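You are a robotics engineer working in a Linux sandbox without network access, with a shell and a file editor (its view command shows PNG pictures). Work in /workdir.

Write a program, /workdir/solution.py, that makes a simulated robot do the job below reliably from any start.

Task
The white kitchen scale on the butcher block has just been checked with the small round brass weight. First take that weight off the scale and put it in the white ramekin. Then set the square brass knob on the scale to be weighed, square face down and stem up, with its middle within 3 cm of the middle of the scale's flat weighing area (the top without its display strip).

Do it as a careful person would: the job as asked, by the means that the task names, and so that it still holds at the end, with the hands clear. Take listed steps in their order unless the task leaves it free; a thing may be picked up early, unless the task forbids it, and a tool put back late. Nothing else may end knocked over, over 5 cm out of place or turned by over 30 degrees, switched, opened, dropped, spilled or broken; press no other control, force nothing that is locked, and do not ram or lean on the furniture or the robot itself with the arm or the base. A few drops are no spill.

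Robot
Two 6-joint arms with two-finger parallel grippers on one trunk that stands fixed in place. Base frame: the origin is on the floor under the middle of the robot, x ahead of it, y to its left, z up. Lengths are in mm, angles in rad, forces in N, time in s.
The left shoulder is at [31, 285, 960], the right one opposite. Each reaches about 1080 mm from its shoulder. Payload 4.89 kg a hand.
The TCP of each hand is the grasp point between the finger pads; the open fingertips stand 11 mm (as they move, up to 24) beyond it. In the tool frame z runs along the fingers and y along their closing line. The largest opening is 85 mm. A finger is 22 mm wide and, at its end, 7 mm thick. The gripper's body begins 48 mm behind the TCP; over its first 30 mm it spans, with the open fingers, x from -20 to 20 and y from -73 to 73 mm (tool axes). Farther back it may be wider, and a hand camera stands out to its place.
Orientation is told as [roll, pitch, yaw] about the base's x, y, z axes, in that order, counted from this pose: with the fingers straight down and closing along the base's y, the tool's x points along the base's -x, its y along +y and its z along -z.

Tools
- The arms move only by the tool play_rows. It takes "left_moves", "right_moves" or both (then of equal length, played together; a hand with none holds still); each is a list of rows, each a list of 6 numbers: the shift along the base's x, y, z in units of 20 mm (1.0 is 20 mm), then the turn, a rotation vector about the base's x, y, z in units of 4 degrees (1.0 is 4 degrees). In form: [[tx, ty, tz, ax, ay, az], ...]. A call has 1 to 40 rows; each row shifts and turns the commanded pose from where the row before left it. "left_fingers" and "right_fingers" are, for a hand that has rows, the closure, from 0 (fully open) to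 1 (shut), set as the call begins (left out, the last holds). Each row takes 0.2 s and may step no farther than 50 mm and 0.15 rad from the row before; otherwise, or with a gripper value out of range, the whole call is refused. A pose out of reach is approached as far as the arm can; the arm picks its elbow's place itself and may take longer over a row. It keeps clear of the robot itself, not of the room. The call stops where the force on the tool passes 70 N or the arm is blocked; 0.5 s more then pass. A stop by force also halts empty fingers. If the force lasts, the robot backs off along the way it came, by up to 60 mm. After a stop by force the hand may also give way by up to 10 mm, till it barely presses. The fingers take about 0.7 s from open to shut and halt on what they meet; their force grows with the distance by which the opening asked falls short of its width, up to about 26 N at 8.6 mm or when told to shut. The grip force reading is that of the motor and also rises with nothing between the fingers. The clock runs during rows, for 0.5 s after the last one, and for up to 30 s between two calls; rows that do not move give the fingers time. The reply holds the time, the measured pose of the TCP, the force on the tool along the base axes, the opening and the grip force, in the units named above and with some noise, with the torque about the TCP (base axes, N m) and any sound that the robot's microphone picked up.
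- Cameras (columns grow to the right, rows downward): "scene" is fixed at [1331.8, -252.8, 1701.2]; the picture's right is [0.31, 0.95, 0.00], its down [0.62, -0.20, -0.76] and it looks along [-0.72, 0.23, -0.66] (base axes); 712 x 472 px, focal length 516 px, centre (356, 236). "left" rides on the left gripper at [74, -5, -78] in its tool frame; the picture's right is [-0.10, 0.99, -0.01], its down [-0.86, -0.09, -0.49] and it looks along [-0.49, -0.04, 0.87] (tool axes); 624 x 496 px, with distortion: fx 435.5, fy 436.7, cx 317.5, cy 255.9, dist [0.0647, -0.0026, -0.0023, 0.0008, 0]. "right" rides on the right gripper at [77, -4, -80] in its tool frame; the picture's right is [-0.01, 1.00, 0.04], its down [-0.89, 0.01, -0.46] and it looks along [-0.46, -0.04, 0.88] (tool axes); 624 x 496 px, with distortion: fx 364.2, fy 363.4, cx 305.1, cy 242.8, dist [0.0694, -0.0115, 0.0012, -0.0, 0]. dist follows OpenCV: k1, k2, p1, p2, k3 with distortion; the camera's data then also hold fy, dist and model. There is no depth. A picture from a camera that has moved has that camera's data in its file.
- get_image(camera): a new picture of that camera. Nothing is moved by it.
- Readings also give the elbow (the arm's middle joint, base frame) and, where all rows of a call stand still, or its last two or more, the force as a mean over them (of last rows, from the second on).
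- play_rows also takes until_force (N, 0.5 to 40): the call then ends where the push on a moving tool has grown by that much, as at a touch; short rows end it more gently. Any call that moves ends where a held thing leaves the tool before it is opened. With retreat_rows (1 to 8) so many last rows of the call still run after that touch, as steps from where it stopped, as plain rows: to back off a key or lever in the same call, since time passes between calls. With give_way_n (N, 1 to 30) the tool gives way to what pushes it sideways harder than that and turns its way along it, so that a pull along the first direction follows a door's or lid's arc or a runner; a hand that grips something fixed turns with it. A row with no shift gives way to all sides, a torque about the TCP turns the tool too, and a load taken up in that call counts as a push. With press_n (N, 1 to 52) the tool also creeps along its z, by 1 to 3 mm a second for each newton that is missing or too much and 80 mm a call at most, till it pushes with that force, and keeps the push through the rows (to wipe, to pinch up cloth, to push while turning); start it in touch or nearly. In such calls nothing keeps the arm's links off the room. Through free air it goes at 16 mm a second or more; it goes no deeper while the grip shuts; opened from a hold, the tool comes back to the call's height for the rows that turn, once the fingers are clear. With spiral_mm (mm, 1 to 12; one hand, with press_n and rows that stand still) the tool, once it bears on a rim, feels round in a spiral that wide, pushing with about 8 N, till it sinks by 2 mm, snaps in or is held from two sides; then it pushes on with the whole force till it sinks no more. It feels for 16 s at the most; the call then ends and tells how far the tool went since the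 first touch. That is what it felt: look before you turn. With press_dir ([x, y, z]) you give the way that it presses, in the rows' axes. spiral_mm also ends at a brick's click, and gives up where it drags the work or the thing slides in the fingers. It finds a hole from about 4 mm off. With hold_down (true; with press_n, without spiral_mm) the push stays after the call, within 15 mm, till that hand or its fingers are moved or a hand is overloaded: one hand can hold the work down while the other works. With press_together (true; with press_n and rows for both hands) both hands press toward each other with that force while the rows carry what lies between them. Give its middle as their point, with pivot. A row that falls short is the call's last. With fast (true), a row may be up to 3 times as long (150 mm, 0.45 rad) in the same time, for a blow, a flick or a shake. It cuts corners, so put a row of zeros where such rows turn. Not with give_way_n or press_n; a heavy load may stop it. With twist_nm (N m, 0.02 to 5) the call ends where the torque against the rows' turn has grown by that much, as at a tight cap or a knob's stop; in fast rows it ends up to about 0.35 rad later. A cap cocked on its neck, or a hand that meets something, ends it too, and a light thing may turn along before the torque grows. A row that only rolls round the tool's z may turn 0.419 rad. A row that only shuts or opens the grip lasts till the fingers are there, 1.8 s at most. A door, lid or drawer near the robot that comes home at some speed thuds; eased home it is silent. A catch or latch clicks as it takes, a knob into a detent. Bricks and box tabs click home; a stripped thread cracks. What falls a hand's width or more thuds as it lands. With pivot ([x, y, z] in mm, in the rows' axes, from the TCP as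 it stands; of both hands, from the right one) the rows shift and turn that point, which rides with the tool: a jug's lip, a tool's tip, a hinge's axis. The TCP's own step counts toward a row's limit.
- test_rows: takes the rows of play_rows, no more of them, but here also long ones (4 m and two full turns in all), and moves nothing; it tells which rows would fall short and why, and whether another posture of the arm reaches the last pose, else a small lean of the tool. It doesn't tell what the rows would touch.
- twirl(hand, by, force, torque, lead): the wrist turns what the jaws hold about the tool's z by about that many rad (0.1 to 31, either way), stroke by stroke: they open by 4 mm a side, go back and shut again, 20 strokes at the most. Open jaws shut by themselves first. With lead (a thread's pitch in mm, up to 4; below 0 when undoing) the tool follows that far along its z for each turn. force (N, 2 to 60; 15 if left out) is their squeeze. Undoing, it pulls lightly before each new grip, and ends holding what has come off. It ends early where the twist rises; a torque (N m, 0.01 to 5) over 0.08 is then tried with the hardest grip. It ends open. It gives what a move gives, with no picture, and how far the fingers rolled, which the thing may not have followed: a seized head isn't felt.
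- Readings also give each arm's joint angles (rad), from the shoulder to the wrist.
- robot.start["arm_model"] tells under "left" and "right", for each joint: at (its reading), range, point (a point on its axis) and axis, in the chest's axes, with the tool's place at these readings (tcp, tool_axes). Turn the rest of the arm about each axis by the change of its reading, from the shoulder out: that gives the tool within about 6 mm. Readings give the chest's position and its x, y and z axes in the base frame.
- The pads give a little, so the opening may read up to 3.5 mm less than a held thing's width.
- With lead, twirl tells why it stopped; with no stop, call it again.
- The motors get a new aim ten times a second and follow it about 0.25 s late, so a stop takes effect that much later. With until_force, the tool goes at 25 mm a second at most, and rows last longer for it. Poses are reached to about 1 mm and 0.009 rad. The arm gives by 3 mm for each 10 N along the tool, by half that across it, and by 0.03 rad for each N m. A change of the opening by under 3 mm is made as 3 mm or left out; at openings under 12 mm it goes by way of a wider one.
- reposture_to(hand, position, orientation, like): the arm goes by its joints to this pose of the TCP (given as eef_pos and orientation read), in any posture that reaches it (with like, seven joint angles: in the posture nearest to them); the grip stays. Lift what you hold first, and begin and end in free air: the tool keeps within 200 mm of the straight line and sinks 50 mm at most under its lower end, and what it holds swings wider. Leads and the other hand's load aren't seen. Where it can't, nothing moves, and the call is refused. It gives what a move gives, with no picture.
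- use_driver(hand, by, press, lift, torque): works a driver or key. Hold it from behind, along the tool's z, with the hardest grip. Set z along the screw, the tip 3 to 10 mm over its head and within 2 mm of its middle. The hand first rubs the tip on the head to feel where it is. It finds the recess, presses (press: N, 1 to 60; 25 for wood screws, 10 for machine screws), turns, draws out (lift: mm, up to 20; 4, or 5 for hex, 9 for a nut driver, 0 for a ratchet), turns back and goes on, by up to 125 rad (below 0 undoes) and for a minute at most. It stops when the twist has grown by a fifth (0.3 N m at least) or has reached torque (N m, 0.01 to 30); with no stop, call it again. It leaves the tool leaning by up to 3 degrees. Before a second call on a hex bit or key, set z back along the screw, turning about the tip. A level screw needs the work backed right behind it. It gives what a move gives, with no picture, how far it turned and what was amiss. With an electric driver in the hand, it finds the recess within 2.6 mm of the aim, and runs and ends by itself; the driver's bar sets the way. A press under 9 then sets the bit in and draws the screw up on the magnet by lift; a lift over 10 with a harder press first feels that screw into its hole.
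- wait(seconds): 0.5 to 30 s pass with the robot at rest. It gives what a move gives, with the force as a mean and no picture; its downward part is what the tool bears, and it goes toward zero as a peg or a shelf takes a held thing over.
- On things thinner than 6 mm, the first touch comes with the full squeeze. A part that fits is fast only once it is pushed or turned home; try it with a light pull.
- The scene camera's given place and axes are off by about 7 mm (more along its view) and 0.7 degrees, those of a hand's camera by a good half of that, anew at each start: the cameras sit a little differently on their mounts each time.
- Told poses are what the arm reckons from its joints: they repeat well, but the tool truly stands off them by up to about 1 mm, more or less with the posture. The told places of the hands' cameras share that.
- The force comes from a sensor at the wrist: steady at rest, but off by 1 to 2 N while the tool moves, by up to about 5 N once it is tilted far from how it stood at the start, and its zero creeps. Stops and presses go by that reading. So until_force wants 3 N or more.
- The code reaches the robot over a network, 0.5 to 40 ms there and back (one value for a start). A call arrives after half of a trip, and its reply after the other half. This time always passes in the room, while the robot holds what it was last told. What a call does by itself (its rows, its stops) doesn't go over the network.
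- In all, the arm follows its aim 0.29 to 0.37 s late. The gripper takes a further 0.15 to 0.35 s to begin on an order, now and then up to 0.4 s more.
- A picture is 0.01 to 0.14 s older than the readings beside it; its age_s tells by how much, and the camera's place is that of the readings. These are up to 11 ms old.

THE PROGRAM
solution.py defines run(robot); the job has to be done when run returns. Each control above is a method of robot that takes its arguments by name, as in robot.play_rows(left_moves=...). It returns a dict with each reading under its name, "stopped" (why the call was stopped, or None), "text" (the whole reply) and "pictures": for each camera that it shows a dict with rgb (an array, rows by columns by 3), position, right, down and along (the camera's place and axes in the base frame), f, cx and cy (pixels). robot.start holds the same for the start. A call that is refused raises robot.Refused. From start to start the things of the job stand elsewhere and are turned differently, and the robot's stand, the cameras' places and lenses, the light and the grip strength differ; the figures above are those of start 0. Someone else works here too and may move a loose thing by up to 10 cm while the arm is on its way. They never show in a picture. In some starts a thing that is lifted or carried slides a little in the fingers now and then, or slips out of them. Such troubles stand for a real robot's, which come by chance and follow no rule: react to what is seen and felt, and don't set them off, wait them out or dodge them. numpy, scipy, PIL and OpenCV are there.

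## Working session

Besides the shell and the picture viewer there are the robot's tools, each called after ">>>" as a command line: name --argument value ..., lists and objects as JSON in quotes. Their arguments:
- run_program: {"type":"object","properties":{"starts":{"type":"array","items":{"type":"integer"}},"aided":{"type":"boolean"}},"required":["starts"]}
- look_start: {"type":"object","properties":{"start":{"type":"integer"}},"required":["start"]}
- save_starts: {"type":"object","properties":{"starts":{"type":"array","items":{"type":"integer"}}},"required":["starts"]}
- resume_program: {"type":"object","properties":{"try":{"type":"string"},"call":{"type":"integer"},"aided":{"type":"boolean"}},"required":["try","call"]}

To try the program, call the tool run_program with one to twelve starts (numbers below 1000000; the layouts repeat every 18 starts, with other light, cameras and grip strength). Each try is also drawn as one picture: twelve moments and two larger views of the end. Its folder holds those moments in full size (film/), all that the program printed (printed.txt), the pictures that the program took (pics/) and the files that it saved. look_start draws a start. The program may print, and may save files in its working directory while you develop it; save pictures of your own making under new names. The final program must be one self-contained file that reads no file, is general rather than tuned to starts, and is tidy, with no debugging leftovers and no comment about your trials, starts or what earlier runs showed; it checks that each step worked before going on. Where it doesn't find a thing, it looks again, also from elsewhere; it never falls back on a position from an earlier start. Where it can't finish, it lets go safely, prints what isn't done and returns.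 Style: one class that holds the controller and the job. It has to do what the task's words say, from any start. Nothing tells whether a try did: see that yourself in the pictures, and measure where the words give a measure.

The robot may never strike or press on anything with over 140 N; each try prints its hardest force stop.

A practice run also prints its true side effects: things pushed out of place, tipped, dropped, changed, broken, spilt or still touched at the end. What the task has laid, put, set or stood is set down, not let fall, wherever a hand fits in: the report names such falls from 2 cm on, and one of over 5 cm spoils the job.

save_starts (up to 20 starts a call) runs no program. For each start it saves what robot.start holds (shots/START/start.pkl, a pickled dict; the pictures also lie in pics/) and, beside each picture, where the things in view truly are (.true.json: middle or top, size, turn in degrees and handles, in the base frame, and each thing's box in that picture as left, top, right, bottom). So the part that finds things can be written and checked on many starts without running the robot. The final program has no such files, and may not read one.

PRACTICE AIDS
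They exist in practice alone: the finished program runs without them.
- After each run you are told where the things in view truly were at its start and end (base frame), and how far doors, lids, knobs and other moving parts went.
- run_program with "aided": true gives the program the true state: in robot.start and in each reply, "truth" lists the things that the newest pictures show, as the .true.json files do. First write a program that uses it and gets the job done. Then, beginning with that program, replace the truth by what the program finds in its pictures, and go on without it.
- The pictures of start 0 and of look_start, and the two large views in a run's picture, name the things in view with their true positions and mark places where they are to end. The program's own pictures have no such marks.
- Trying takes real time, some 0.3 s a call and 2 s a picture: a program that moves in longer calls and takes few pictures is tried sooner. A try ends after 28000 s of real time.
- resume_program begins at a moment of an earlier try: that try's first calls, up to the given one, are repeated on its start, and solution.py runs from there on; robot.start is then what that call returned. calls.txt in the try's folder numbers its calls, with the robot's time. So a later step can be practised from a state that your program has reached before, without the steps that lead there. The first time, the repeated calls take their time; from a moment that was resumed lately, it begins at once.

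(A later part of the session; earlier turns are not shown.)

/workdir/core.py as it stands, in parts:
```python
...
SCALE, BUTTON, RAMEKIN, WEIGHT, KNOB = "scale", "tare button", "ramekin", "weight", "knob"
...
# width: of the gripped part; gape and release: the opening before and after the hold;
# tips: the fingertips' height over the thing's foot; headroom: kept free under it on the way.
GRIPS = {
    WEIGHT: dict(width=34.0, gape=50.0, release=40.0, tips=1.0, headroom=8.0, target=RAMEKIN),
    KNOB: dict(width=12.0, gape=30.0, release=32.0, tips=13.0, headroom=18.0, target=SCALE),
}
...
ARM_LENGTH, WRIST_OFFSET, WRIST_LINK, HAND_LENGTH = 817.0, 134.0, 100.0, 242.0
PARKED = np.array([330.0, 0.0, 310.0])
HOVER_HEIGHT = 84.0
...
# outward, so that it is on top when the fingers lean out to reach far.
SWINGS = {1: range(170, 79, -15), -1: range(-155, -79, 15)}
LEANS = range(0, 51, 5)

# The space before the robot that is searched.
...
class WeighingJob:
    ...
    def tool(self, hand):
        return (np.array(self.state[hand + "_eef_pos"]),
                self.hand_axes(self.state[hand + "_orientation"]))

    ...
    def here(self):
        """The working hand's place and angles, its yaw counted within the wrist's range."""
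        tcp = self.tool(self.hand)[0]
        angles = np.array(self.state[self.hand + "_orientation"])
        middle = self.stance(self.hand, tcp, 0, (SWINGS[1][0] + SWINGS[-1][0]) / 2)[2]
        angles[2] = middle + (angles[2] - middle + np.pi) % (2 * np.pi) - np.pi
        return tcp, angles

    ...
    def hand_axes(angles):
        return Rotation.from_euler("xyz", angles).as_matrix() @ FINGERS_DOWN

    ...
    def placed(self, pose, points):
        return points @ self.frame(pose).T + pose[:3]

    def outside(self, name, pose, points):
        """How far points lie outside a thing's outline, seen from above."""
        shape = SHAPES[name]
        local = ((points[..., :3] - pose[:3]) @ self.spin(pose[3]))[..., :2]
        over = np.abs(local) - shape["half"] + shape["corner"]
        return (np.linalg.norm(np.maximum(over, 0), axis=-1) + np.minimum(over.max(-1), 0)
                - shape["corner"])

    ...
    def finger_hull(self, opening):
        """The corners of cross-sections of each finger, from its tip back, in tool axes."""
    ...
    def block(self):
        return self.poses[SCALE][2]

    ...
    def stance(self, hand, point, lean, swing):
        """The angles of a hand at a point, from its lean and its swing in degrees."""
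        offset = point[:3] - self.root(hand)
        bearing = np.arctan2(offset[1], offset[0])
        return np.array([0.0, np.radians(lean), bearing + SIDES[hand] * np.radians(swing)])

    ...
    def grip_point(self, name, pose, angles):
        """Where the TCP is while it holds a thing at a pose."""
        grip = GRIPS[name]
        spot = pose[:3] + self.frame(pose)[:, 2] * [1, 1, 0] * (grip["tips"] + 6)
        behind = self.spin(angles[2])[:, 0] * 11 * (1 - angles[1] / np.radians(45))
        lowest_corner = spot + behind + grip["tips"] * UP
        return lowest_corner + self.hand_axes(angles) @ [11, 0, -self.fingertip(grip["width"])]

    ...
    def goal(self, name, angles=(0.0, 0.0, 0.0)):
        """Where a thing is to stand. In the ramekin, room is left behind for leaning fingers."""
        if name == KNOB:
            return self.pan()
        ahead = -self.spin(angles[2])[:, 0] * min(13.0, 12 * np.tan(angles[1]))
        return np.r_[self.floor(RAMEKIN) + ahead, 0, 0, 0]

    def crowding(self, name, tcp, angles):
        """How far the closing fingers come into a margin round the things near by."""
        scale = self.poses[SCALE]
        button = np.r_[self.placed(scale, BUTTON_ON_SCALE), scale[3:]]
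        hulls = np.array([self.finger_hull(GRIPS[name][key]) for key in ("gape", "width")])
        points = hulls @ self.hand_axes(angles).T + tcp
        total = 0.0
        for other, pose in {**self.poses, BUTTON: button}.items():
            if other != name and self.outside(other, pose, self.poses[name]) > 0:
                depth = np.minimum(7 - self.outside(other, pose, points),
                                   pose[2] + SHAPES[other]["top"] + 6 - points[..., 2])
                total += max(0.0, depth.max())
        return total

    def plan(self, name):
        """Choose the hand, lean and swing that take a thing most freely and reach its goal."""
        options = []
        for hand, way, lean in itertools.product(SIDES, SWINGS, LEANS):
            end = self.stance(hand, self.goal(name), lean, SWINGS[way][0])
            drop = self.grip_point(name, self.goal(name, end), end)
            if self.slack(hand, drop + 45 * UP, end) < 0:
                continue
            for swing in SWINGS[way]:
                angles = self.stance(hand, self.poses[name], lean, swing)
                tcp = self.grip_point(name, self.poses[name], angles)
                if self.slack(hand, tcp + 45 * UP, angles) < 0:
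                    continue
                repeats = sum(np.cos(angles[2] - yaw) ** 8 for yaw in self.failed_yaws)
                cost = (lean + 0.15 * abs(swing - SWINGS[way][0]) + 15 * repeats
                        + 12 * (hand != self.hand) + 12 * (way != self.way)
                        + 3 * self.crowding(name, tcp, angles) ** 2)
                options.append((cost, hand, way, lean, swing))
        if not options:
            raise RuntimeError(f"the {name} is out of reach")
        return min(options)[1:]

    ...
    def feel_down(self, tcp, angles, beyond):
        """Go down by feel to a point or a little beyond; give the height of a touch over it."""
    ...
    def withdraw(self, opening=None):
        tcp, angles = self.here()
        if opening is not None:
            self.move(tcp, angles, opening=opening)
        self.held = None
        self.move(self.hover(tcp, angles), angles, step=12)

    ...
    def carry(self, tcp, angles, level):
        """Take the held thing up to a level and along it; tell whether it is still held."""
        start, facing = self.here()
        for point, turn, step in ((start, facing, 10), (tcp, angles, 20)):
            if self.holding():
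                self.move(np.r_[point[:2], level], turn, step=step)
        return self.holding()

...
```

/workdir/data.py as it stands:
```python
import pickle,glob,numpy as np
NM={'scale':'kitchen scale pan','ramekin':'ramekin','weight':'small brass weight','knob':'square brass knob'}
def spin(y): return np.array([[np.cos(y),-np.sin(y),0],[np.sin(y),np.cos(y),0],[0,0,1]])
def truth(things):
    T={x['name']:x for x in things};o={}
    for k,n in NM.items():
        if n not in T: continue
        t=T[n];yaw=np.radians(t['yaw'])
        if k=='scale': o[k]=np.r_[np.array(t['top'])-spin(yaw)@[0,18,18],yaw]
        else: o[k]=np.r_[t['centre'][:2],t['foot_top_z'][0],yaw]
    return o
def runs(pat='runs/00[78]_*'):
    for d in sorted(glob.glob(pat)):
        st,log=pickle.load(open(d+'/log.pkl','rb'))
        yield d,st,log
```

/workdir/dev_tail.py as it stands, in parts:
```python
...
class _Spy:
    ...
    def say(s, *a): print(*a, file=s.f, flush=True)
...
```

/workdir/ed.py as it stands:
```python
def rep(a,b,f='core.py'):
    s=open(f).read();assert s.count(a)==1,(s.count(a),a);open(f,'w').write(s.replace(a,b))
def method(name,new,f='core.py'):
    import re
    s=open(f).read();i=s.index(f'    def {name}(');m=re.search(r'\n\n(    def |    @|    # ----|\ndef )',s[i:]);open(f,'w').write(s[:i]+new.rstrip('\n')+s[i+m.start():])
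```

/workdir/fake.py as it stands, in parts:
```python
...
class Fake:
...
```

```bash
cd /workdir && cut -c1-230 runs/010_start77/dev.txt | sed -n '40,135p'
```

```text
    62.1 left [847.3, -33.7, 1241.0] [0.004, 0.613, 2.447] F [-1.6, -0.9, -0.4] o 85.2 q 0.426 2.827  
PIC 8 left
SPOT scale 0.95 [915.78, -69.56, 1039.64, 1.29, 0.0, 0.0]
SPOT knob 0.83 [950.79, -242.52, 1039.64, 1.25, 0.0, 0.0]
PLAN knob ('right', 1, 25, 170)
    67.0 left [390.1, 418.8, 1269.3] [0.002, 0.0, 2.964] F [0.9, -0.1, 0.3] o 85.2 q 1.538 2.548  
    71.3 right [932.3, -249.8, 1123.8] [0.002, 0.438, -2.767] F [-0.6, 0.7, -0.2] o 85.2 q 0.712 2.798  
PIC 9 right
SPOT knob 0.92 [951.46, -244.92, 1039.64, 1.25, 0.0, 0.0]
    73.6 right [933.8, -251.8, 1124.1] [-0.002, 0.436, -2.775] F [-0.5, 0.9, -0.5] o 30.1 q 0.7 2.803  
    76.1 right [946.3, -246.8, 1090.8] [-0.002, 0.434, -2.775] F [-0.4, 0.8, -0.2] o 30.1 q 0.712 2.81  
    78.6 right [946.5, -246.5, 1079.5] [-0.002, 0.436, -2.766] F [-0.3, 0.4, 0.0] o 30.1 q 0.744 2.8  
TOUCH None None
PIC 10 right
SPOT knob 0.62 [951.86, -244.62, 1039.64, 1.27, 0.0, 0.0]
    80.6 right [946.3, -246.4, 1079.7] [0.005, 0.442, -2.763] F [-0.2, 0.4, -0.1] o 12.1 q 0.754 2.8  
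PICK knob True
    82.2 right [946.1, -246.4, 1115.8] [0.005, 0.442, -2.763] F [-0.9, 0.6, -0.9] o 0.0 q 0.648 2.8 stopped in row 5 (right hand): the held thing left the tool; the commanded pose is now the measured one 
    83.3 right [943.6, -247.0, 1123.8] [0.005, 0.442, -2.763] F [-0.3, 0.4, -0.6] o 0.0 q 0.642 2.8  
    85.4 right [875.4, -97.9, 1248.6] [0.005, 0.52, -2.58] F [0.1, 0.2, -0.5] o 84.9 q 0.431 2.798  
PIC 11 right
SPOT scale 0.94 [915.7, -71.9, 1038.93, 1.29, 0.0, 0.0]
SPOT knob 0.63 [951.17, -245.77, 1038.93, 1.38, 0.0, 0.0]
PLAN knob ('right', 1, 25, 170)
    88.6 right [933.2, -253.5, 1123.3] [-0.007, 0.44, -2.775] F [-0.5, 1.0, -0.1] o 84.9 q 0.714 2.8  
PIC 12 right
SPOT knob 0.90 [952.31, -245.28, 1038.93, 1.38, 0.0, 0.0]
    90.8 right [933.6, -251.5, 1122.6] [-0.002, 0.434, -2.772] F [-0.5, 0.9, -0.2] o 30.1 q 0.702 2.8  
    93.1 right [947.5, -248.0, 1091.0] [-0.002, 0.434, -2.772] F [-0.4, 0.2, -0.4] o 30.1 q 0.703 2.805  
    95.8 right [947.8, -247.1, 1078.5] [0.007, 0.44, -2.777] F [-0.5, 0.9, -0.2] o 30.1 q 0.749 2.815  
TOUCH None None
PIC 13 right
SPOT knob 0.63 [952.26, -245.21, 1038.93, 1.39, 0.0, 0.0]
    97.9 right [947.9, -247.1, 1078.9] [0.0, 0.434, -2.771] F [-0.1, 0.2, 0.1] o 11.5 q 0.737 2.806  
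PICK knob True
    99.6 right [947.4, -246.7, 1114.4] [-0.002, 0.434, -2.771] F [-0.5, 0.7, -1.2] o 11.5 q 0.628 2.806  
    101.4 right [919.4, -152.5, 1115.5] [0.004, 0.434, -2.665] F [-0.3, 0.7, -0.5] o 0.0 q 0.658 2.808 stopped in row 6 (right hand): the held thing left the tool; the commanded pose is now the measured one 
    102.5 right [917.4, -153.9, 1122.7] [0.002, 0.434, -2.665] F [-0.9, 0.1, -1.0] o 0.0 q 0.649 2.806  
    104.4 right [874.4, -99.4, 1247.9] [0.002, 0.52, -2.58] F [-0.2, 0.8, -0.6] o 85.2 q 0.443 2.794  
PIC 14 right
SPOT scale 0.95 [915.71, -71.61, 1038.64, 1.29, 0.0, 0.0]
SPOT knob 0.71 [936.13, -192.13, 1038.64, 1.37, 0.0, 0.0]
PLAN knob ('right', 1, 30, 170)
    107.4 right [914.3, -203.0, 1122.1] [-0.004, 0.527, -2.714] F [-0.9, 0.5, 0.1] o 85.2 q 0.894 2.803  
PIC 15 right
SPOT knob 0.93 [937.02, -192.15, 1038.64, 1.37, 0.0, 0.0]
    109.6 right [915.0, -202.2, 1122.8] [0.0, 0.523, -2.712] F [-0.7, 0.7, -0.4] o 30.4 q 0.881 2.803  
    112.1 right [931.2, -194.9, 1090.1] [0.0, 0.522, -2.711] F [-0.8, 0.8, -0.5] o 30.4 q 0.867 2.812  
    114.6 right [931.3, -194.8, 1077.6] [0.0, 0.522, -2.711] F [-0.5, 1.2, 0.0] o 30.4 q 0.894 2.812  
TOUCH None None
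PIC 16 right
SPOT knob None
    116.7 right [931.3, -194.9, 1077.7] [0.0, 0.522, -2.712] F [-0.3, 0.7, 0.0] o 11.5 q 0.894 2.812  
PICK knob True
    118.4 right [930.8, -194.9, 1113.9] [0.0, 0.522, -2.712] F [-0.6, 0.6, -0.9] o 0.0 q 0.81 2.812 stopped in row 5 (right hand): the held thing left the tool; the commanded pose is now the measured one 
    119.5 right [927.7, -196.4, 1122.2] [0.0, 0.522, -2.712] F [-0.2, 0.7, -1.0] o 0.0 q 0.808 2.81  
    121.4 right [874.4, -99.7, 1247.1] [0.003, 0.525, -2.576] F [-0.2, 0.0, -0.6] o 84.9 q 0.466 2.793  
PIC 17 right
SPOT scale 0.95 [915.89, -71.54, 1038.95, 1.29, 0.0, 0.0]
SPOT knob 0.70 [935.84, -191.45, 1038.95, 1.42, 0.0, 0.0]
PLAN knob ('right', 1, 30, 170)
    124.4 right [913.8, -201.9, 1123.5] [0.0, 0.525, -2.716] F [-0.3, 0.8, -0.2] o 84.9 q 0.888 2.808  
PIC 18 right
SPOT knob 0.92 [936.52, -191.36, 1038.95, 1.43, 0.0, 0.0]
    126.7 right [915.2, -201.5, 1123.5] [0.0, 0.525, -2.707] F [0.1, 0.6, -0.1] o 30.1 q 0.88 2.801  
    129.2 right [930.0, -194.0, 1090.0] [-0.005, 0.52, -2.716] F [-0.7, 0.3, -0.2] o 30.1 q 0.869 2.815  
    131.7 right [930.4, -194.3, 1079.5] [0.004, 0.527, -2.71] F [-0.6, 1.0, -0.1] o 30.1 q 0.899 2.813  
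TOUCH None None
PIC 19 right
SPOT knob None
    133.8 right [930.5, -194.4, 1079.6] [-0.003, 0.522, -2.714] F [-0.3, 0.6, 0.4] o 11.5 q 0.89 2.813  
PICK knob True
    135.2 right [930.4, -194.5, 1114.8] [-0.005, 0.52, -2.716] F [-0.5, 0.7, -0.8] o 0.0 q 0.806 2.813 stopped in row 5 (right hand): the held thing left the tool; the commanded pose is now the measured one 
    136.3 right [927.2, -196.2, 1123.3] [-0.005, 0.522, -2.716] F [-0.2, 0.8, -0.4] o 0.0 q 0.806 2.812  
    138.2 right [874.9, -99.2, 1246.6] [-0.002, 0.524, -2.585] F [-0.1, 0.0, -0.3] o 85.2 q 0.454 2.801  
PIC 20 right
SPOT scale 0.95 [915.67, -71.72, 1038.66, 1.29, 0.0, 0.0]
SPOT knob 0.70 [935.71, -191.22, 1038.66, 1.39, 0.0, 0.0]
PLAN knob ('right', 1, 30, 170)
    141.2 right [914.0, -201.5, 1123.1] [0.002, 0.527, -2.704] F [-0.4, 1.0, -0.3] o 85.2 q 0.89 2.798  
PIC 21 right
SPOT knob 0.93 [936.53, -191.01, 1038.66, 1.4, 0.0, 0.0]
    143.5 right [914.6, -201.0, 1123.2] [0.002, 0.515, -2.712] F [-1.0, 0.7, 0.1] o 30.1 q 0.871 2.805  
    146.0 right [930.8, -193.7, 1090.3] [-0.004, 0.522, -2.716] F [-0.7, 0.5, -0.5] o 30.1 q 0.864 2.815  
    148.5 right [930.8, -193.7, 1078.2] [0.003, 0.527, -2.711] F [0.0, 0.5, -0.3] o 30.1 q 0.901 2.813  
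TOUCH None None
PIC 22 right
SPOT knob None
    150.6 right [930.8, -193.7, 1078.3] [0.003, 0.527, -2.711] F [0.2, 0.5, -0.2] o 11.5 q 0.901 2.813  
PICK knob True
    152.3 right [930.4, -193.3, 1114.2] [0.003, 0.527, -2.711] F [-0.4, 1.1, -1.3] o 11.5 q 0.819 2.813  
    154.6 right [892.9, -70.3, 1113.9] [-0.002, 0.524, -2.566] F [-0.3, 0.6, -1.0] o 11.5 q 0.787 2.812  
PIC 23 right
    155.9 right [893.1, -70.2, 1108.1] [-0.002, 0.524, -2.566] F [-0.2, 0.4, -0.7] o 11.5 q 0.803 2.812  
    157.9 right [893.2, -70.2, 1103.1] [0.0, 0.526, -2.566] F [-0.3, 0.8, 0.8] o 11.5 q 0.817 2.812 stopped in row 7 (right hand): the force on the tool changed by as much as was asked; the commanded pose now lies on the 
TOUCH knob 6.8
```

View /workdir/runs/010_start77/film.png

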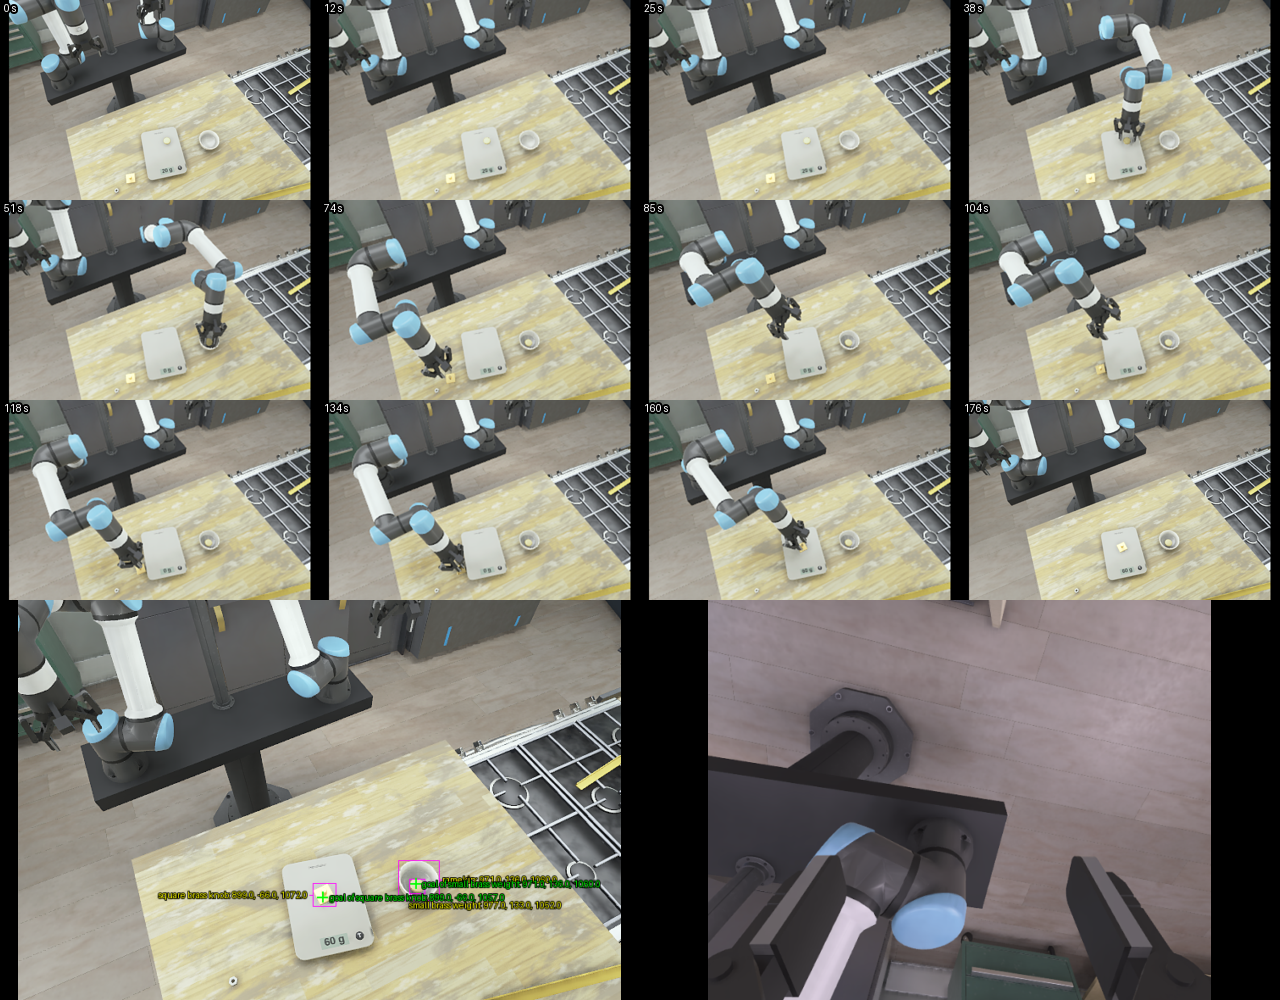

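```bash
cd /workdir && grep -h "TOUCH\|SHORT\|left the tool" runs/010_*/dev.txt | grep -v "None None" | cut -c1-150; sed 's/tips=13.0/tips=8.5/' core.py | cat - dev_tail.py > solution.py
```

```text
TOUCH None -3.7
TOUCH weight -0.0
    78.9 right [818.3, -118.8, 1109.1] [0.004, 0.524, -2.58] F [-0.3, -0.3, -0.6] o 0.0 q 1.208 2.782 stopped in row 5 (right hand): the held thing le
TOUCH knob -1.6
TOUCH None -1.8
TOUCH weight 0.0
    82.2 right [946.1, -246.4, 1115.8] [0.005, 0.442, -2.763] F [-0.9, 0.6, -0.9] o 0.0 q 0.648 2.8 stopped in row 5 (right hand): the held thing left
    101.4 right [919.4, -152.5, 1115.5] [0.004, 0.434, -2.665] F [-0.3, 0.7, -0.5] o 0.0 q 0.658 2.808 stopped in row 6 (right hand): the held thing l
    118.4 right [930.8, -194.9, 1113.9] [0.0, 0.522, -2.712] F [-0.6, 0.6, -0.9] o 0.0 q 0.81 2.812 stopped in row 5 (right hand): the held thing left
    135.2 right [930.4, -194.5, 1114.8] [-0.005, 0.52, -2.716] F [-0.5, 0.7, -0.8] o 0.0 q 0.806 2.813 stopped in row 5 (right hand): the held thing l
TOUCH knob 6.8
TOUCH None -3.5
TOUCH weight 4.4
TOUCH knob 0.1
TOUCH None -3.0
TOUCH weight 0.0
TOUCH knob -0.1
```

>>> run_program --starts '[72,77]'

```text
start 72: the program ran to its end; ended at 181 s after 93 calls; force stops 0; side effects: none; picture: runs/011_start72/film.png
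truly, at the start (base frame, mm): small brass weight middle [958.0, -25.0, 1056.0], turned -17.0 degrees; ramekin middle [723.0, 90.0, 1052.0], turned 75.0 degrees; square brass knob middle [752.0, -136.0, 1047.0], turned -25.0 degrees; kitchen scale pan top [947.0, -80.0, 1050.0], turned 71.0 degrees
truly, at the end (base frame, mm): small brass weight middle [726.0, 91.0, 1045.0], turned 0.0 degrees; ramekin middle [723.0, 90.0, 1052.0], turned 75.0 degrees; square brass knob middle [948.0, -80.0, 1065.0], turned -6.0 degrees; kitchen scale pan top [947.0, -80.0, 1050.0], turned 71.0 degrees
truly, parts that move: kitchen scale tare button slides from 0 (shut) to 2 (open) mm: -0 at the start, -0 to -0 on the way, -0 at the end; microwave door turns from 0 (shut) to 88 (open) degrees: 0 at the start, 0 to 0 on the way, 0 at the end; microwave time dial turns from 0 (shut) to 240 (open) degrees: -0 at the start, -0 to -0 on the way, -0 at the end; microwave stop button slides from 0 (shut) to 2 (open) mm: -0 at the start, -0 to -0 on the way, -0 at the end; right front burner knob turns from 0 (shut) to 160 (open) degrees: -0 at the start, -0 to -0 on the way, -0 at the end; microwave start button slides from 0 (shut) to 2 (open) mm: -0 at the start, -0 to -0 on the way, -0 at the end
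The knob slipped from the fingers.
The knob slipped from the fingers.
Done: the weight is in the ramekin and the knob stands on the scale.

start 77: the program ran to its end; ended at 109 s after 50 calls; force stops 0; side effects: none; picture: runs/011_start77/film.png
truly, at the start (base frame, mm): small brass weight middle [883.0, -33.0, 1063.0], turned -137.0 degrees; ramekin middle [972.0, 136.0, 1060.0], turned -33.0 degrees; square brass knob middle [952.0, -244.0, 1054.0], turned -108.0 degrees; kitchen scale pan top [899.0, -66.0, 1057.0], turned 74.0 degrees; microwave time dial middle [624.0, -310.0, 882.0], turned to -0.0 degrees (shut 0.0, open 240.0)
truly, at the end (base frame, mm): small brass weight middle [977.0, 133.0, 1052.0], turned -127.0 degrees; ramekin middle [971.0, 136.0, 1060.0], turned -33.0 degrees; square brass knob middle [898.0, -65.0, 1072.0], turned -96.0 degrees; kitchen scale pan top [899.0, -66.0, 1057.0], turned 74.0 degrees
truly, parts that move: microwave time dial turns from 0 (shut) to 240 (open) degrees: -0 at the start, -0 to -0 on the way, -0 at the end; kitchen scale tare button slides from 0 (shut) to 2 (open) mm: -0 at the start, -0 to -0 on the way, -0 at the end; microwave door turns from 0 (shut) to 88 (open) degrees: 0 at the start, 0 to 0 on the way, 0 at the end
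Done: the weight is in the ramekin and the knob stands on the scale.
```

```bash
cd /workdir && cat > brief.sh <<'E'
for d in "$@"; do echo "== $d"; grep "^[A-Z]\|left the tool\|blocked\|passed\|heard" $d/dev.txt | grep -v "TOUCH None None" | sed -E 's/^PIC ([0-9]+) (.).*/#\1\2/; s/.*left the tool.*/SLIP/; s/SPOT (...)[a-z]* ([0-9.]+) \[([0-9]+)[.0-9]*, (-?[0-9]+)[.0-9]*, ([0-9]+)[.0-9]*, [-0-9.]*, (.*)\]/\1 \2(\3,\4,\5 \6)/; s/ 0.0, 0.0//; s/SPOT (...)[a-z]* None/\1 -/; s/PLAN [a-z]* //; s/TOUCH [A-Za-z]* /T/; s/PICK [a-z]* /PICK/' | tr -d "'" | tr '\n' ' '; echo; done
E
bash brief.sh runs/011_* runs/010_start85 runs/010_start78 runs/010_start72
```

```text
== runs/011_start72
#0s #1r sca 0.95(964,-85,1032) #2r ram 0.97(722,90,1032) wei - #3r wei 0.75(957,-24,1050) (right, 1, 35, 170) #4r wei 0.71(957,-24,1050) T-3.8 #5r wei - PICKFalse #6r ram 0.97(723,90,1032) wei - #7r wei 0.69(885,-91,1050) #8r wei 0.74(884,-91,1050) (right, -1, 15, -155) SHORT [2.37 0.06] #9r wei 0.73(884,-91,1050) T-3.9 #10r wei 0.77(883,-91,1050) PICKTrue #11r T0.4 #12r ram 0.96(723,90,1032) wei 0.93(726,91,1039) #13r sca 0.92(964,-85,1032) kno - #14r kno 0.94(752,-136,1032) (right, -1, 30, -155) #15r kno 0.94(752,-136,1032) #16r kno - PICKTrue SLIP #17r sca 0.93(964,-85,1032) kno - #18r kno 0.92(752,-136,1032) (right, -1, 30, -155) #19r kno 0.93(752,-135,1032) #20r kno - PICKTrue SLIP #21r sca 0.91(965,-85,1032) kno 0.84(819,-101,1032) (right, -1, 30, -140) #22r kno 0.93(819,-101,1032) #23r kno - PICKTrue #24r T0.0 #25r sca 0.92(965,-85,1032) kno 0.88(949,-79,1050) #26r ram 0.96(723,90,1032) wei 0.95(726,90,1039) SHORT [2.457e+01 2.000e-02] 
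== runs/011_start77
#0s #1r sca 0.95(915,-71,1038) #2l ram 0.96(971,135,1038) wei - #3l wei 0.82(884,-32,1056) (left, 1, 30, 170) #4l wei 0.74(884,-33,1056) T-1.9 #5l wei 0.77(882,-32,1056) PICKTrue #6l T0.0 #7l ram 0.97(971,136,1038) wei 0.93(977,133,1045) #8l sca 0.95(915,-69,1039) kno 0.84(950,-242,1039) (right, 1, 20, 170) #9r kno 0.88(951,-244,1039) #10r kno 0.64(952,-244,1039) PICKTrue #11r T0.3 #12r sca 0.95(915,-71,1038) kno 0.91(897,-65,1056) #13l ram 0.97(970,135,1038) wei 0.93(976,133,1045) 
== runs/010_start85
#0s #1r sca 0.97(872,-46,1039) #2l ram 0.96(738,344,1039) wei - #3l wei 0.82(946,-10,1057) #4l wei 0.69(947,-11,1057) (left, 1, 40, 170) #5l wei 0.84(947,-11,1057) T-3.0 #6l wei 0.80(946,-11,1057) PICKTrue #7l T0.0 #8l ram 0.97(738,344,1039) wei 0.86(748,342,1046) #9l sca 0.96(870,-47,1038) kno 0.87(838,-178,1038) (right, 1, 15, 170) #10r kno 0.93(838,-177,1038) #11r kno 0.62(838,-177,1038) PICKTrue #12r T-0.1 #13r sca 0.96(872,-46,1039) kno 0.88(854,-41,1057) #14l ram 0.97(738,344,1039) wei 0.87(748,342,1046) 
== runs/010_start78
#0s #1l sca 0.97(934,211,1033) #2l ram 0.97(791,415,1033) wei - #3l wei 0.83(903,177,1051) (left, 1, 15, 170) #4l wei 0.70(937,246,1051) (left, 1, 20, 170) #5l wei 0.77(938,245,1051) T-3.5 #6l wei 0.80(937,245,1051) PICKTrue #7l T4.4 #8l ram 0.97(791,415,1033) wei 0.94(795,415,1040) #9l sca 0.96(934,211,1033) kno - #10l kno 0.94(920,-47,1033) (left, 1, 35, 170) #11l kno 0.94(919,-47,1033) #12l kno - PICKTrue #13l T0.1 #14l sca 0.96(934,211,1033) kno 0.90(917,215,1051) #15l ram 0.97(791,415,1033) wei 0.95(795,416,1040) 
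== runs/010_start72
#0s #1r sca 0.96(964,-85,1032) #2r ram 0.95(722,90,1032) wei - #3r wei 0.77(957,-24,1050) (right, 1, 35, 170) #4r wei 0.80(957,-24,1050) T-3.7 #5r wei 0.80(957,-24,1050) PICKTrue #6r T-0.0 #7r ram 0.96(722,90,1032) wei 0.89(728,96,1039) #8r sca 0.96(964,-85,1032) kno - #9r kno 0.92(751,-135,1032) (right, 1, 30, 170) #10r kno 0.94(751,-136,1032) #11r kno - PICKTrue SLIP #12r sca 0.95(964,-85,1032) kno - #13r kno 0.92(782,-127,1032) (right, 1, 30, 170) #14r kno 0.93(782,-127,1032) #15r kno - PICKTrue #16r T-1.6 #17r sca 0.95(964,-85,1032) kno 0.89(947,-79,1050) #18r ram 0.97(723,90,1032) wei 0.88(728,97,1039) 
```

```bash
cd /workdir && grep -B5 -A3 SHORT runs/011_start72/dev.txt | cut -c1-250; tail -3 runs/011_start72/calls.txt | cut -c1-300
```

```text
SPOT weight 0.74 [884.17, -91.14, 1050.52, 0.0, 0.0, 0.0]
PLAN weight ('right', -1, 15, -155)
    56.5 right [390.6, -419.6, 1271.2] [0.002, 0.002, -2.965] F [0.2, 0.6, -0.4] o 85.3 q 1.534 2.55  
    62.2 right [390.8, -419.5, 1271.1] [0.005, 0.0, -0.127] F [-0.2, 0.5, 0.0] o 85.3 q 1.532 -0.291  
    67.7 right [391.7, -418.3, 1271.2] [-0.002, -0.004, 2.649] F [0.4, 0.4, -0.3] o 85.3 q 1.531 -3.063  
SHORT [2.37 0.06]
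    72.2 right [873.4, -90.4, 1116.0] [-0.002, 0.265, 3.082] F [0.1, -0.6, 0.5] o 85.3 q 0.398 -2.84  
PIC 9 right
SPOT weight 0.73 [884.92, -91.67, 1050.52, 0.0, 0.0, 0.0]
--
    177.3 right [669.1, 81.2, 1193.1] [0.004, 0.525, -2.925] F [0.9, -0.7, -0.6] o 85.3 q 1.066 -2.831  
PIC 26 right
SPOT ramekin 0.96 [723.58, 90.07, 1032.64, 0.0, 0.0, 0.0]
SPOT weight 0.95 [726.77, 90.97, 1039.64, 0.0, 0.0, 0.0]
    181.1 right [402.0, -398.5, 1266.9] [0.002, 0.019, 2.721] F [0.7, 0.3, -0.7] o 85.3 q 1.543 -3.058  
SHORT [2.457e+01 2.000e-02]
91 177.3 s play_rows
92 177.4 s get_image
93 181.1 s play_rows
```

View /workdir/runs/011_start72/film.png

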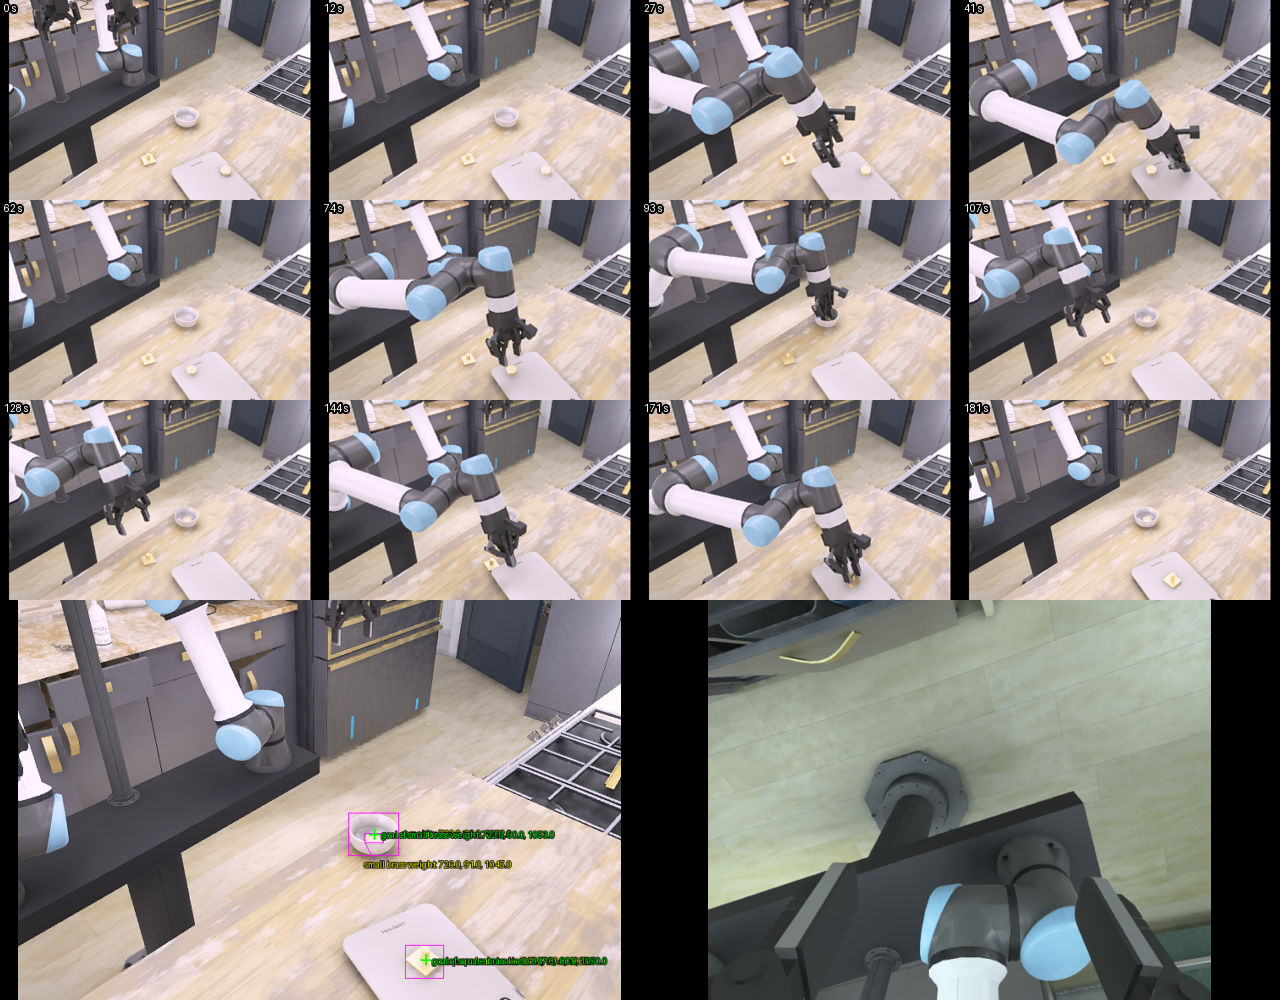

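```bash
cd /workdir && python - <<'E'
from ed import *
rep('range(-155, -79, 15)','range(-145, -79, 15)')
rep('12 * (way != self.way)','25 * (way != self.way)')
rep('tips=1.0, headroom=8.0','tips=1.0, headroom=11.0')
rep('tips=13.0, headroom=18.0','tips=12.0, headroom=19.0')
E
cat > t12.py <<'E'
from fake import *
import json,collections,time,os
C=collections.Counter();P=collections.defaultdict(list)
for x in sorted(map(int,os.listdir('shots'))):
    st=pickle.load(open(f'shots/{x}/start.pkl','rb'));T={k:np.r_[v,0,0] for k,v in truth(json.load(open(f'shots/{x}/pics/000_scene.true.json'))['things']).items()}
    if len(T)<4: print(x,'only',list(T));continue
    j=WeighingJob(Fake(st))
    for k in T:P[k].append(T[k][:3])
    for n in(WEIGHT,KNOB):
        for k,d in enumerate([(0,0),(100,0),(70,70),(70,-70),(-70,-70),(-70,70)]):
            j.poses=dict(T);j.poses[n]=T[n]+np.r_[d,0,0,0,0]
            if n==WEIGHT and j.outside(SCALE,T[SCALE],j.poses[n])>-5:continue
            try:
                h,w,l,s=j.plan(n);a=j.stance(h,j.poses[n],l,s);c=j.crowding(n,j.grip_point(n,j.poses[n],a),a)
                C[n,k>0,w,l//10*10]+=1
                if k==0 and (c>0 or s!=170):print(x,n,h,w,l,s,round(c,1))
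            except RuntimeError as e: print(x,n,d,'FAIL',j.poses[n][:2],j.goal(n)[:2])
print(sorted(C.items()))
for k,v in P.items():print(k,np.min(v,0),np.max(v,0))
E
time python t12.py
```

```text
1 knob (100, 0) FAIL [1123. -240.] [869.  73.]
1 knob (70, 70) FAIL [1093. -170.] [869.  73.]
19 knob (100, 0) FAIL [1122. -241.] [869.  73.]
19 knob (70, 70) FAIL [1092. -171.] [869.  73.]
24 knob (100, 0) FAIL [1020.  -48.] [916. 213.]
24 knob (70, -70) FAIL [ 990. -118.] [916. 213.]
37 knob (100, 0) FAIL [1122. -241.] [869.  73.]
37 knob (70, 70) FAIL [1092. -171.] [869.  73.]
42 knob (100, 0) FAIL [1020.  -48.] [916. 213.]
42 knob (70, -70) FAIL [ 990. -118.] [916. 213.]
55 knob (100, 0) FAIL [1122. -241.] [869.  73.]
55 knob (70, 70) FAIL [1092. -171.] [869.  73.]
60 knob (100, 0) FAIL [1020.  -48.] [916. 213.]
60 knob (70, -70) FAIL [ 990. -118.] [916. 213.]
[(('knob', False, 1, 0), 21), (('knob', False, 1, 10), 11), (('knob', False, 1, 20), 22), (('knob', False, 1, 30), 18), (('knob', True, -1, 40), 4), (('knob', True, 1, 0), 93), (('knob', True, 1, 10), 69), (('knob', True, 1, 20), 77), (('knob', True, 1, 30), 76), (('knob', True, 1, 40), 23), (('knob', True, 1, 50), 4), (('weight', False, 1, 0), 19), (('weight', False, 1, 10), 20), (('weight', False, 1, 20), 17), (('weight', False, 1, 30), 12), (('weight', False, 1, 40), 4), (('weight', True, 1, 0), 31), (('weight', True, 1, 10), 38), (('weight', True, 1, 20), 32), (('weight', True, 1, 30), 26), (('weight', True, 1, 40), 21), (('weight', True, 1, 50), 13)]
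scale [ 772.02 -511.56 1020.  ] [ 964.02  283.57 1040.  ]
ramekin [ 636. -266. 1020.] [1011.  456. 1040.]
weight [ 683. -513. 1038.] [ 958.  324. 1058.]
knob [ 606. -684. 1020.] [1023.  201. 1040.]
real	0m41.249s
user	0m41.037s
sys	0m0.138s
```

```bash
cd /workdir && python - <<'E'
from ed import *
rep('''# tips: the fingertips' height over the thing's foot; headroom: kept free under it on the way.
''','''# tips: the fingertips' height over the thing's foot; headroom: kept free under it on the way;
# leans: how far the fingers may lean from the vertical, in degrees.
''')
rep('headroom=11.0, target=RAMEKIN)','headroom=11.0,\n                 leans=range(0, 51, 5), target=RAMEKIN)')
rep('headroom=19.0, target=SCALE)','headroom=19.0,\n               leans=range(0, 66, 5), target=SCALE)')
rep('LEANS = range(0, 51, 5)\n','')
rep('SWINGS, LEANS)','SWINGS, GRIPS[name]["leans"])')
rep('''        hulls = np.array([self.finger_hull(GRIPS[name][key]) for key in ("gape", "width")])
        points = hulls @ self.hand_axes(angles).T + tcp
''','''        fingers = [self.finger_hull(GRIPS[name][key]).reshape(-1, 3) for key in ("gape", "width")]
        points = np.vstack([*fingers, HAND_UNDERSIDE]) @ self.hand_axes(angles).T + tcp
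''')
rep('"""How far the closing fingers come into a margin round the things near by."""','"""How far the gripping hand comes into a margin round the things near by."""')
rep('PARKED = ','HAND_UNDERSIDE = np.array([[-42, y, -z] for y in (-30, 0, 30) for z in range(70, 200, 20)])\nPARKED = ')
E
python t12.py
cat > scen_tail.py <<'E'

class _Scen(_Dev):
    todo = {}
    def local(s, x, y, z): return np.r_[s.placed(s.poses[SCALE], np.array([x, y, z], float)), 0, 0, 0]
    def hints(s, name): return [] if 'blind' in s.todo else super().hints(name)
    def deliver(s, name):
        if name not in s.todo: return super().deliver(name)
        f = s.todo.pop(name); s.robot.say('SCENARIO', name)
        if not callable(f):
            t = GRIPS[name]['target']; s.poses[t] = s.poses[t] + np.r_[f, 0, 0, 0, 0]; return super().deliver(name)
        goal = f(s); origin = s.poses[name]; start, facing = s.here()
        angles = s.stance(s.hand, goal, np.degrees(facing[1]), SWINGS[s.way][0]); tcp = s.grip_point(name, goal, angles)
        if s.carry(tcp, angles, start[2] + s.block() + 34 - origin[2]): s.feel_down(tcp, angles, 8)
        else: s.todo[name] = f
        s.withdraw(60); s.poses[name] = goal
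    def plan(s, name):
        p = super().plan(name)
        return (p[0], p[1], s.todo['lean'], p[3]) if name == KNOB and KNOB in s.todo and 'lean' in s.todo else p
def run(robot):
    spy = _Spy(robot); j = _Scen(spy)
    key = tuple(np.round(robot.start['pictures']['scene']['position']).astype(int).tolist())
    j.todo = dict(SCEN[KEYS[key]])
    try: j.run()
    finally: _pk.dump((robot.start, spy.log), open('log.pkl', 'wb'))
E
cat > mk.py <<'E'
import pickle,sys,numpy as np,re
sc=open('scen.txt').read();K={}
for x in map(int,re.findall(r'^ *(\d+):',sc,re.M)): K[tuple(np.round(pickle.load(open(f'shots/{x}/start.pkl','rb'))['pictures']['scene']['position']).astype(int).tolist())]=x
open('solution.py','w').write(open('core.py').read()+open('dev_tail.py').read()+open('scen_tail.py').read()+f'KEYS={K}\nSCEN={{\n{sc}}}\n');print(list(K.values()))
E
cat > scen.txt <<'E'
1: {WEIGHT: lambda s: s.local(55,-57,18), KNOB: lambda s: s.poses[KNOB]+[80,0,0,0,0,0], 'lean':60},
4: {WEIGHT: lambda s: s.local(26,-84,18), KNOB: lambda s: s.local(-92,20,0)},
12: {WEIGHT: lambda s: s.local(96,10,0), KNOB: lambda s: s.local(-97,30,0)},
15: {WEIGHT: (-40,30), KNOB: (30,50), 'blind':1},
E
python mk.py
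```

```text
37 knob (100, 0) FAIL [1122. -241.] [869.  73.]
55 knob (100, 0) FAIL [1122. -241.] [869.  73.]
[(('knob', False, 1, 0), 21), (('knob', False, 1, 10), 11), (('knob', False, 1, 20), 22), (('knob', False, 1, 30), 18), (('knob', True, -1, 40), 4), (('knob', True, 1, 0), 93), (('knob', True, 1, 10), 69), (('knob', True, 1, 20), 77), (('knob', True, 1, 30), 76), (('knob', True, 1, 40), 23), (('knob', True, 1, 50), 4), (('knob', True, 1, 60), 12), (('weight', False, 1, 0), 19), (('weight', False, 1, 10), 20), (('weight', False, 1, 20), 17), (('weight', False, 1, 30), 12), (('weight', False, 1, 40), 4), (('weight', True, 1, 0), 31), (('weight', True, 1, 10), 38), (('weight', True, 1, 20), 32), (('weight', True, 1, 30), 26), (('weight', True, 1, 40), 21), (('weight', True, 1, 50), 13)]
scale [ 772.02 -511.56 1020.  ] [ 964.02  283.57 1040.  ]
ramekin [ 636. -266. 1020.] [1011.  456. 1040.]
weight [ 683. -513. 1038.] [ 958.  324. 1058.]
knob [ 606. -684. 1020.] [1023.  201. 1040.]
[1, 4, 12, 15]
```

>>> run_program --starts '[1,4,12,15]'

```text
start 1: the program ran to its end; ended at 263 s after 140 calls; force stops 0; side effects: none; picture: runs/012_start1/film.png
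truly, at the start (base frame, mm): small brass weight middle [850.0, 135.0, 1047.0], turned -67.0 degrees; ramekin middle [704.0, 349.0, 1044.0], turned -16.0 degrees; square brass knob middle [1023.0, -240.0, 1038.0], turned 125.0 degrees; kitchen scale pan top [869.0, 73.0, 1042.0], turned 74.0 degrees
truly, at the end (base frame, mm): small brass weight middle [705.0, 348.0, 1036.0], turned -50.0 degrees; ramekin middle [704.0, 349.0, 1044.0], turned -16.0 degrees; square brass knob middle [867.0, 74.0, 1056.0], turned 144.0 degrees; kitchen scale pan top [869.0, 73.0, 1042.0], turned 74.0 degrees
truly, parts that move: kitchen scale tare button slides from 0 (shut) to 2 (open) mm: -0 at the start, -0 to -0 on the way, -0 at the end; microwave door turns from 0 (shut) to 88 (open) degrees: 0 at the start, 0 to 0 on the way, 0 at the end; right front burner knob turns from 0 (shut) to 160 (open) degrees: -0 at the start, -0 to -0 on the way, -0 at the end; right rear burner knob turns from 0 (shut) to 160 (open) degrees: -0 at the start, -0 to -0 on the way, -0 at the end
Done: the weight is in the ramekin and the knob stands on the scale.

start 4: the program ran to its end; ended at 165 s after 89 calls; force stops 0; side effects: none; picture: runs/012_start4/film.png
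truly, at the start (base frame, mm): small brass weight middle [683.0, -83.0, 1044.0], turned -1.0 degrees; ramekin middle [709.0, 276.0, 1041.0], turned 86.0 degrees; square brass knob middle [679.0, -418.0, 1035.0], turned 24.0 degrees; kitchen scale pan top [755.0, -65.0, 1039.0], turned 71.0 degrees
truly, at the end (base frame, mm): small brass weight middle [710.0, 277.0, 1033.0], turned 34.0 degrees; ramekin middle [709.0, 276.0, 1041.0], turned 86.0 degrees; square brass knob middle [755.0, -64.0, 1053.0], turned 49.0 degrees; kitchen scale pan top [755.0, -65.0, 1039.0], turned 71.0 degrees; hex nut middle [761.0, -367.0, 1024.0], turned 34.0 degrees
truly, parts that move: kitchen scale tare button slides from 0 (shut) to 2 (open) mm: -0 at the start, -0 to -0 on the way, -0 at the end; microwave door turns from 0 (shut) to 88 (open) degrees: 0 at the start, 0 to 0 on the way, 0 at the end; right front burner knob turns from 0 (shut) to 160 (open) degrees: -0 at the start, -0 to -0 on the way, -0 at the end; right rear burner knob turns from 0 (shut) to 160 (open) degrees: -0 at the start, -0 to -0 on the way, -0 at the end; middle burner knob turns from 0 (shut) to 160 (open) degrees: -0 at the start, -0 to -0 on the way, -0 at the end
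Done: the weight is in the ramekin and the knob stands on the scale.

start 12: the program ran to its end; ended at 156 s after 82 calls; force stops 0; side effects: none; picture: runs/012_start12/film.png
truly, at the start (base frame, mm): small brass weight middle [773.0, 58.0, 1048.0], turned 56.0 degrees; ramekin middle [827.0, 202.0, 1045.0], turned -162.0 degrees; square brass knob middle [790.0, -188.0, 1039.0], turned 89.0 degrees; kitchen scale pan top [776.0, -11.0, 1043.0], turned 83.0 degrees
truly, at the end (base frame, mm): small brass weight middle [826.0, 201.0, 1037.0], turned -172.0 degrees; ramekin middle [827.0, 201.0, 1045.0], turned -162.0 degrees; square brass knob middle [774.0, -11.0, 1057.0], turned 90.0 degrees; kitchen scale pan top [776.0, -12.0, 1043.0], turned 83.0 degrees
truly, parts that move: kitchen scale tare button slides from 0 (shut) to 2 (open) mm: -0 at the start, -0 to -0 on the way, -0 at the end; microwave door turns from 0 (shut) to 88 (open) degrees: 0 at the start, 0 to 0 on the way, 0 at the end; right front burner knob turns from 0 (shut) to 160 (open) degrees: -0 at the start, -0 to -0 on the way, -0 at the end
Done: the weight is in the ramekin and the knob stands on the scale.

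start 15: the program ran to its end; ended at 177 s after 98 calls; force stops 0; side effects: none; picture: runs/012_start15/film.png
truly, at the start (base frame, mm): small brass weight middle [831.0, 63.0, 1048.0], turned -23.0 degrees; ramekin middle [946.0, 297.0, 1045.0], turned 58.0 degrees; square brass knob middle [810.0, -63.0, 1039.0], turned 74.0 degrees; kitchen scale pan top [895.0, 116.0, 1042.0], turned 96.0 degrees
truly, at the end (base frame, mm): small brass weight middle [949.0, 300.0, 1037.0], turned -7.0 degrees; ramekin middle [946.0, 299.0, 1045.0], turned 58.0 degrees; square brass knob middle [896.0, 118.0, 1057.0], turned 87.0 degrees; kitchen scale pan top [895.0, 116.0, 1042.0], turned 96.0 degrees
truly, parts that move: kitchen scale tare button slides from 0 (shut) to 2 (open) mm: -0 at the start, -0 to -0 on the way, -0 at the end; right front burner knob turns from 0 (shut) to 160 (open) degrees: -0 at the start, -0 to -0 on the way, -0 at the end; right rear burner knob turns from 0 (shut) to 160 (open) degrees: -0 at the start, -0 to -0 on the way, -0 at the end
Done: the weight is in the ramekin and the knob stands on the scale.
```

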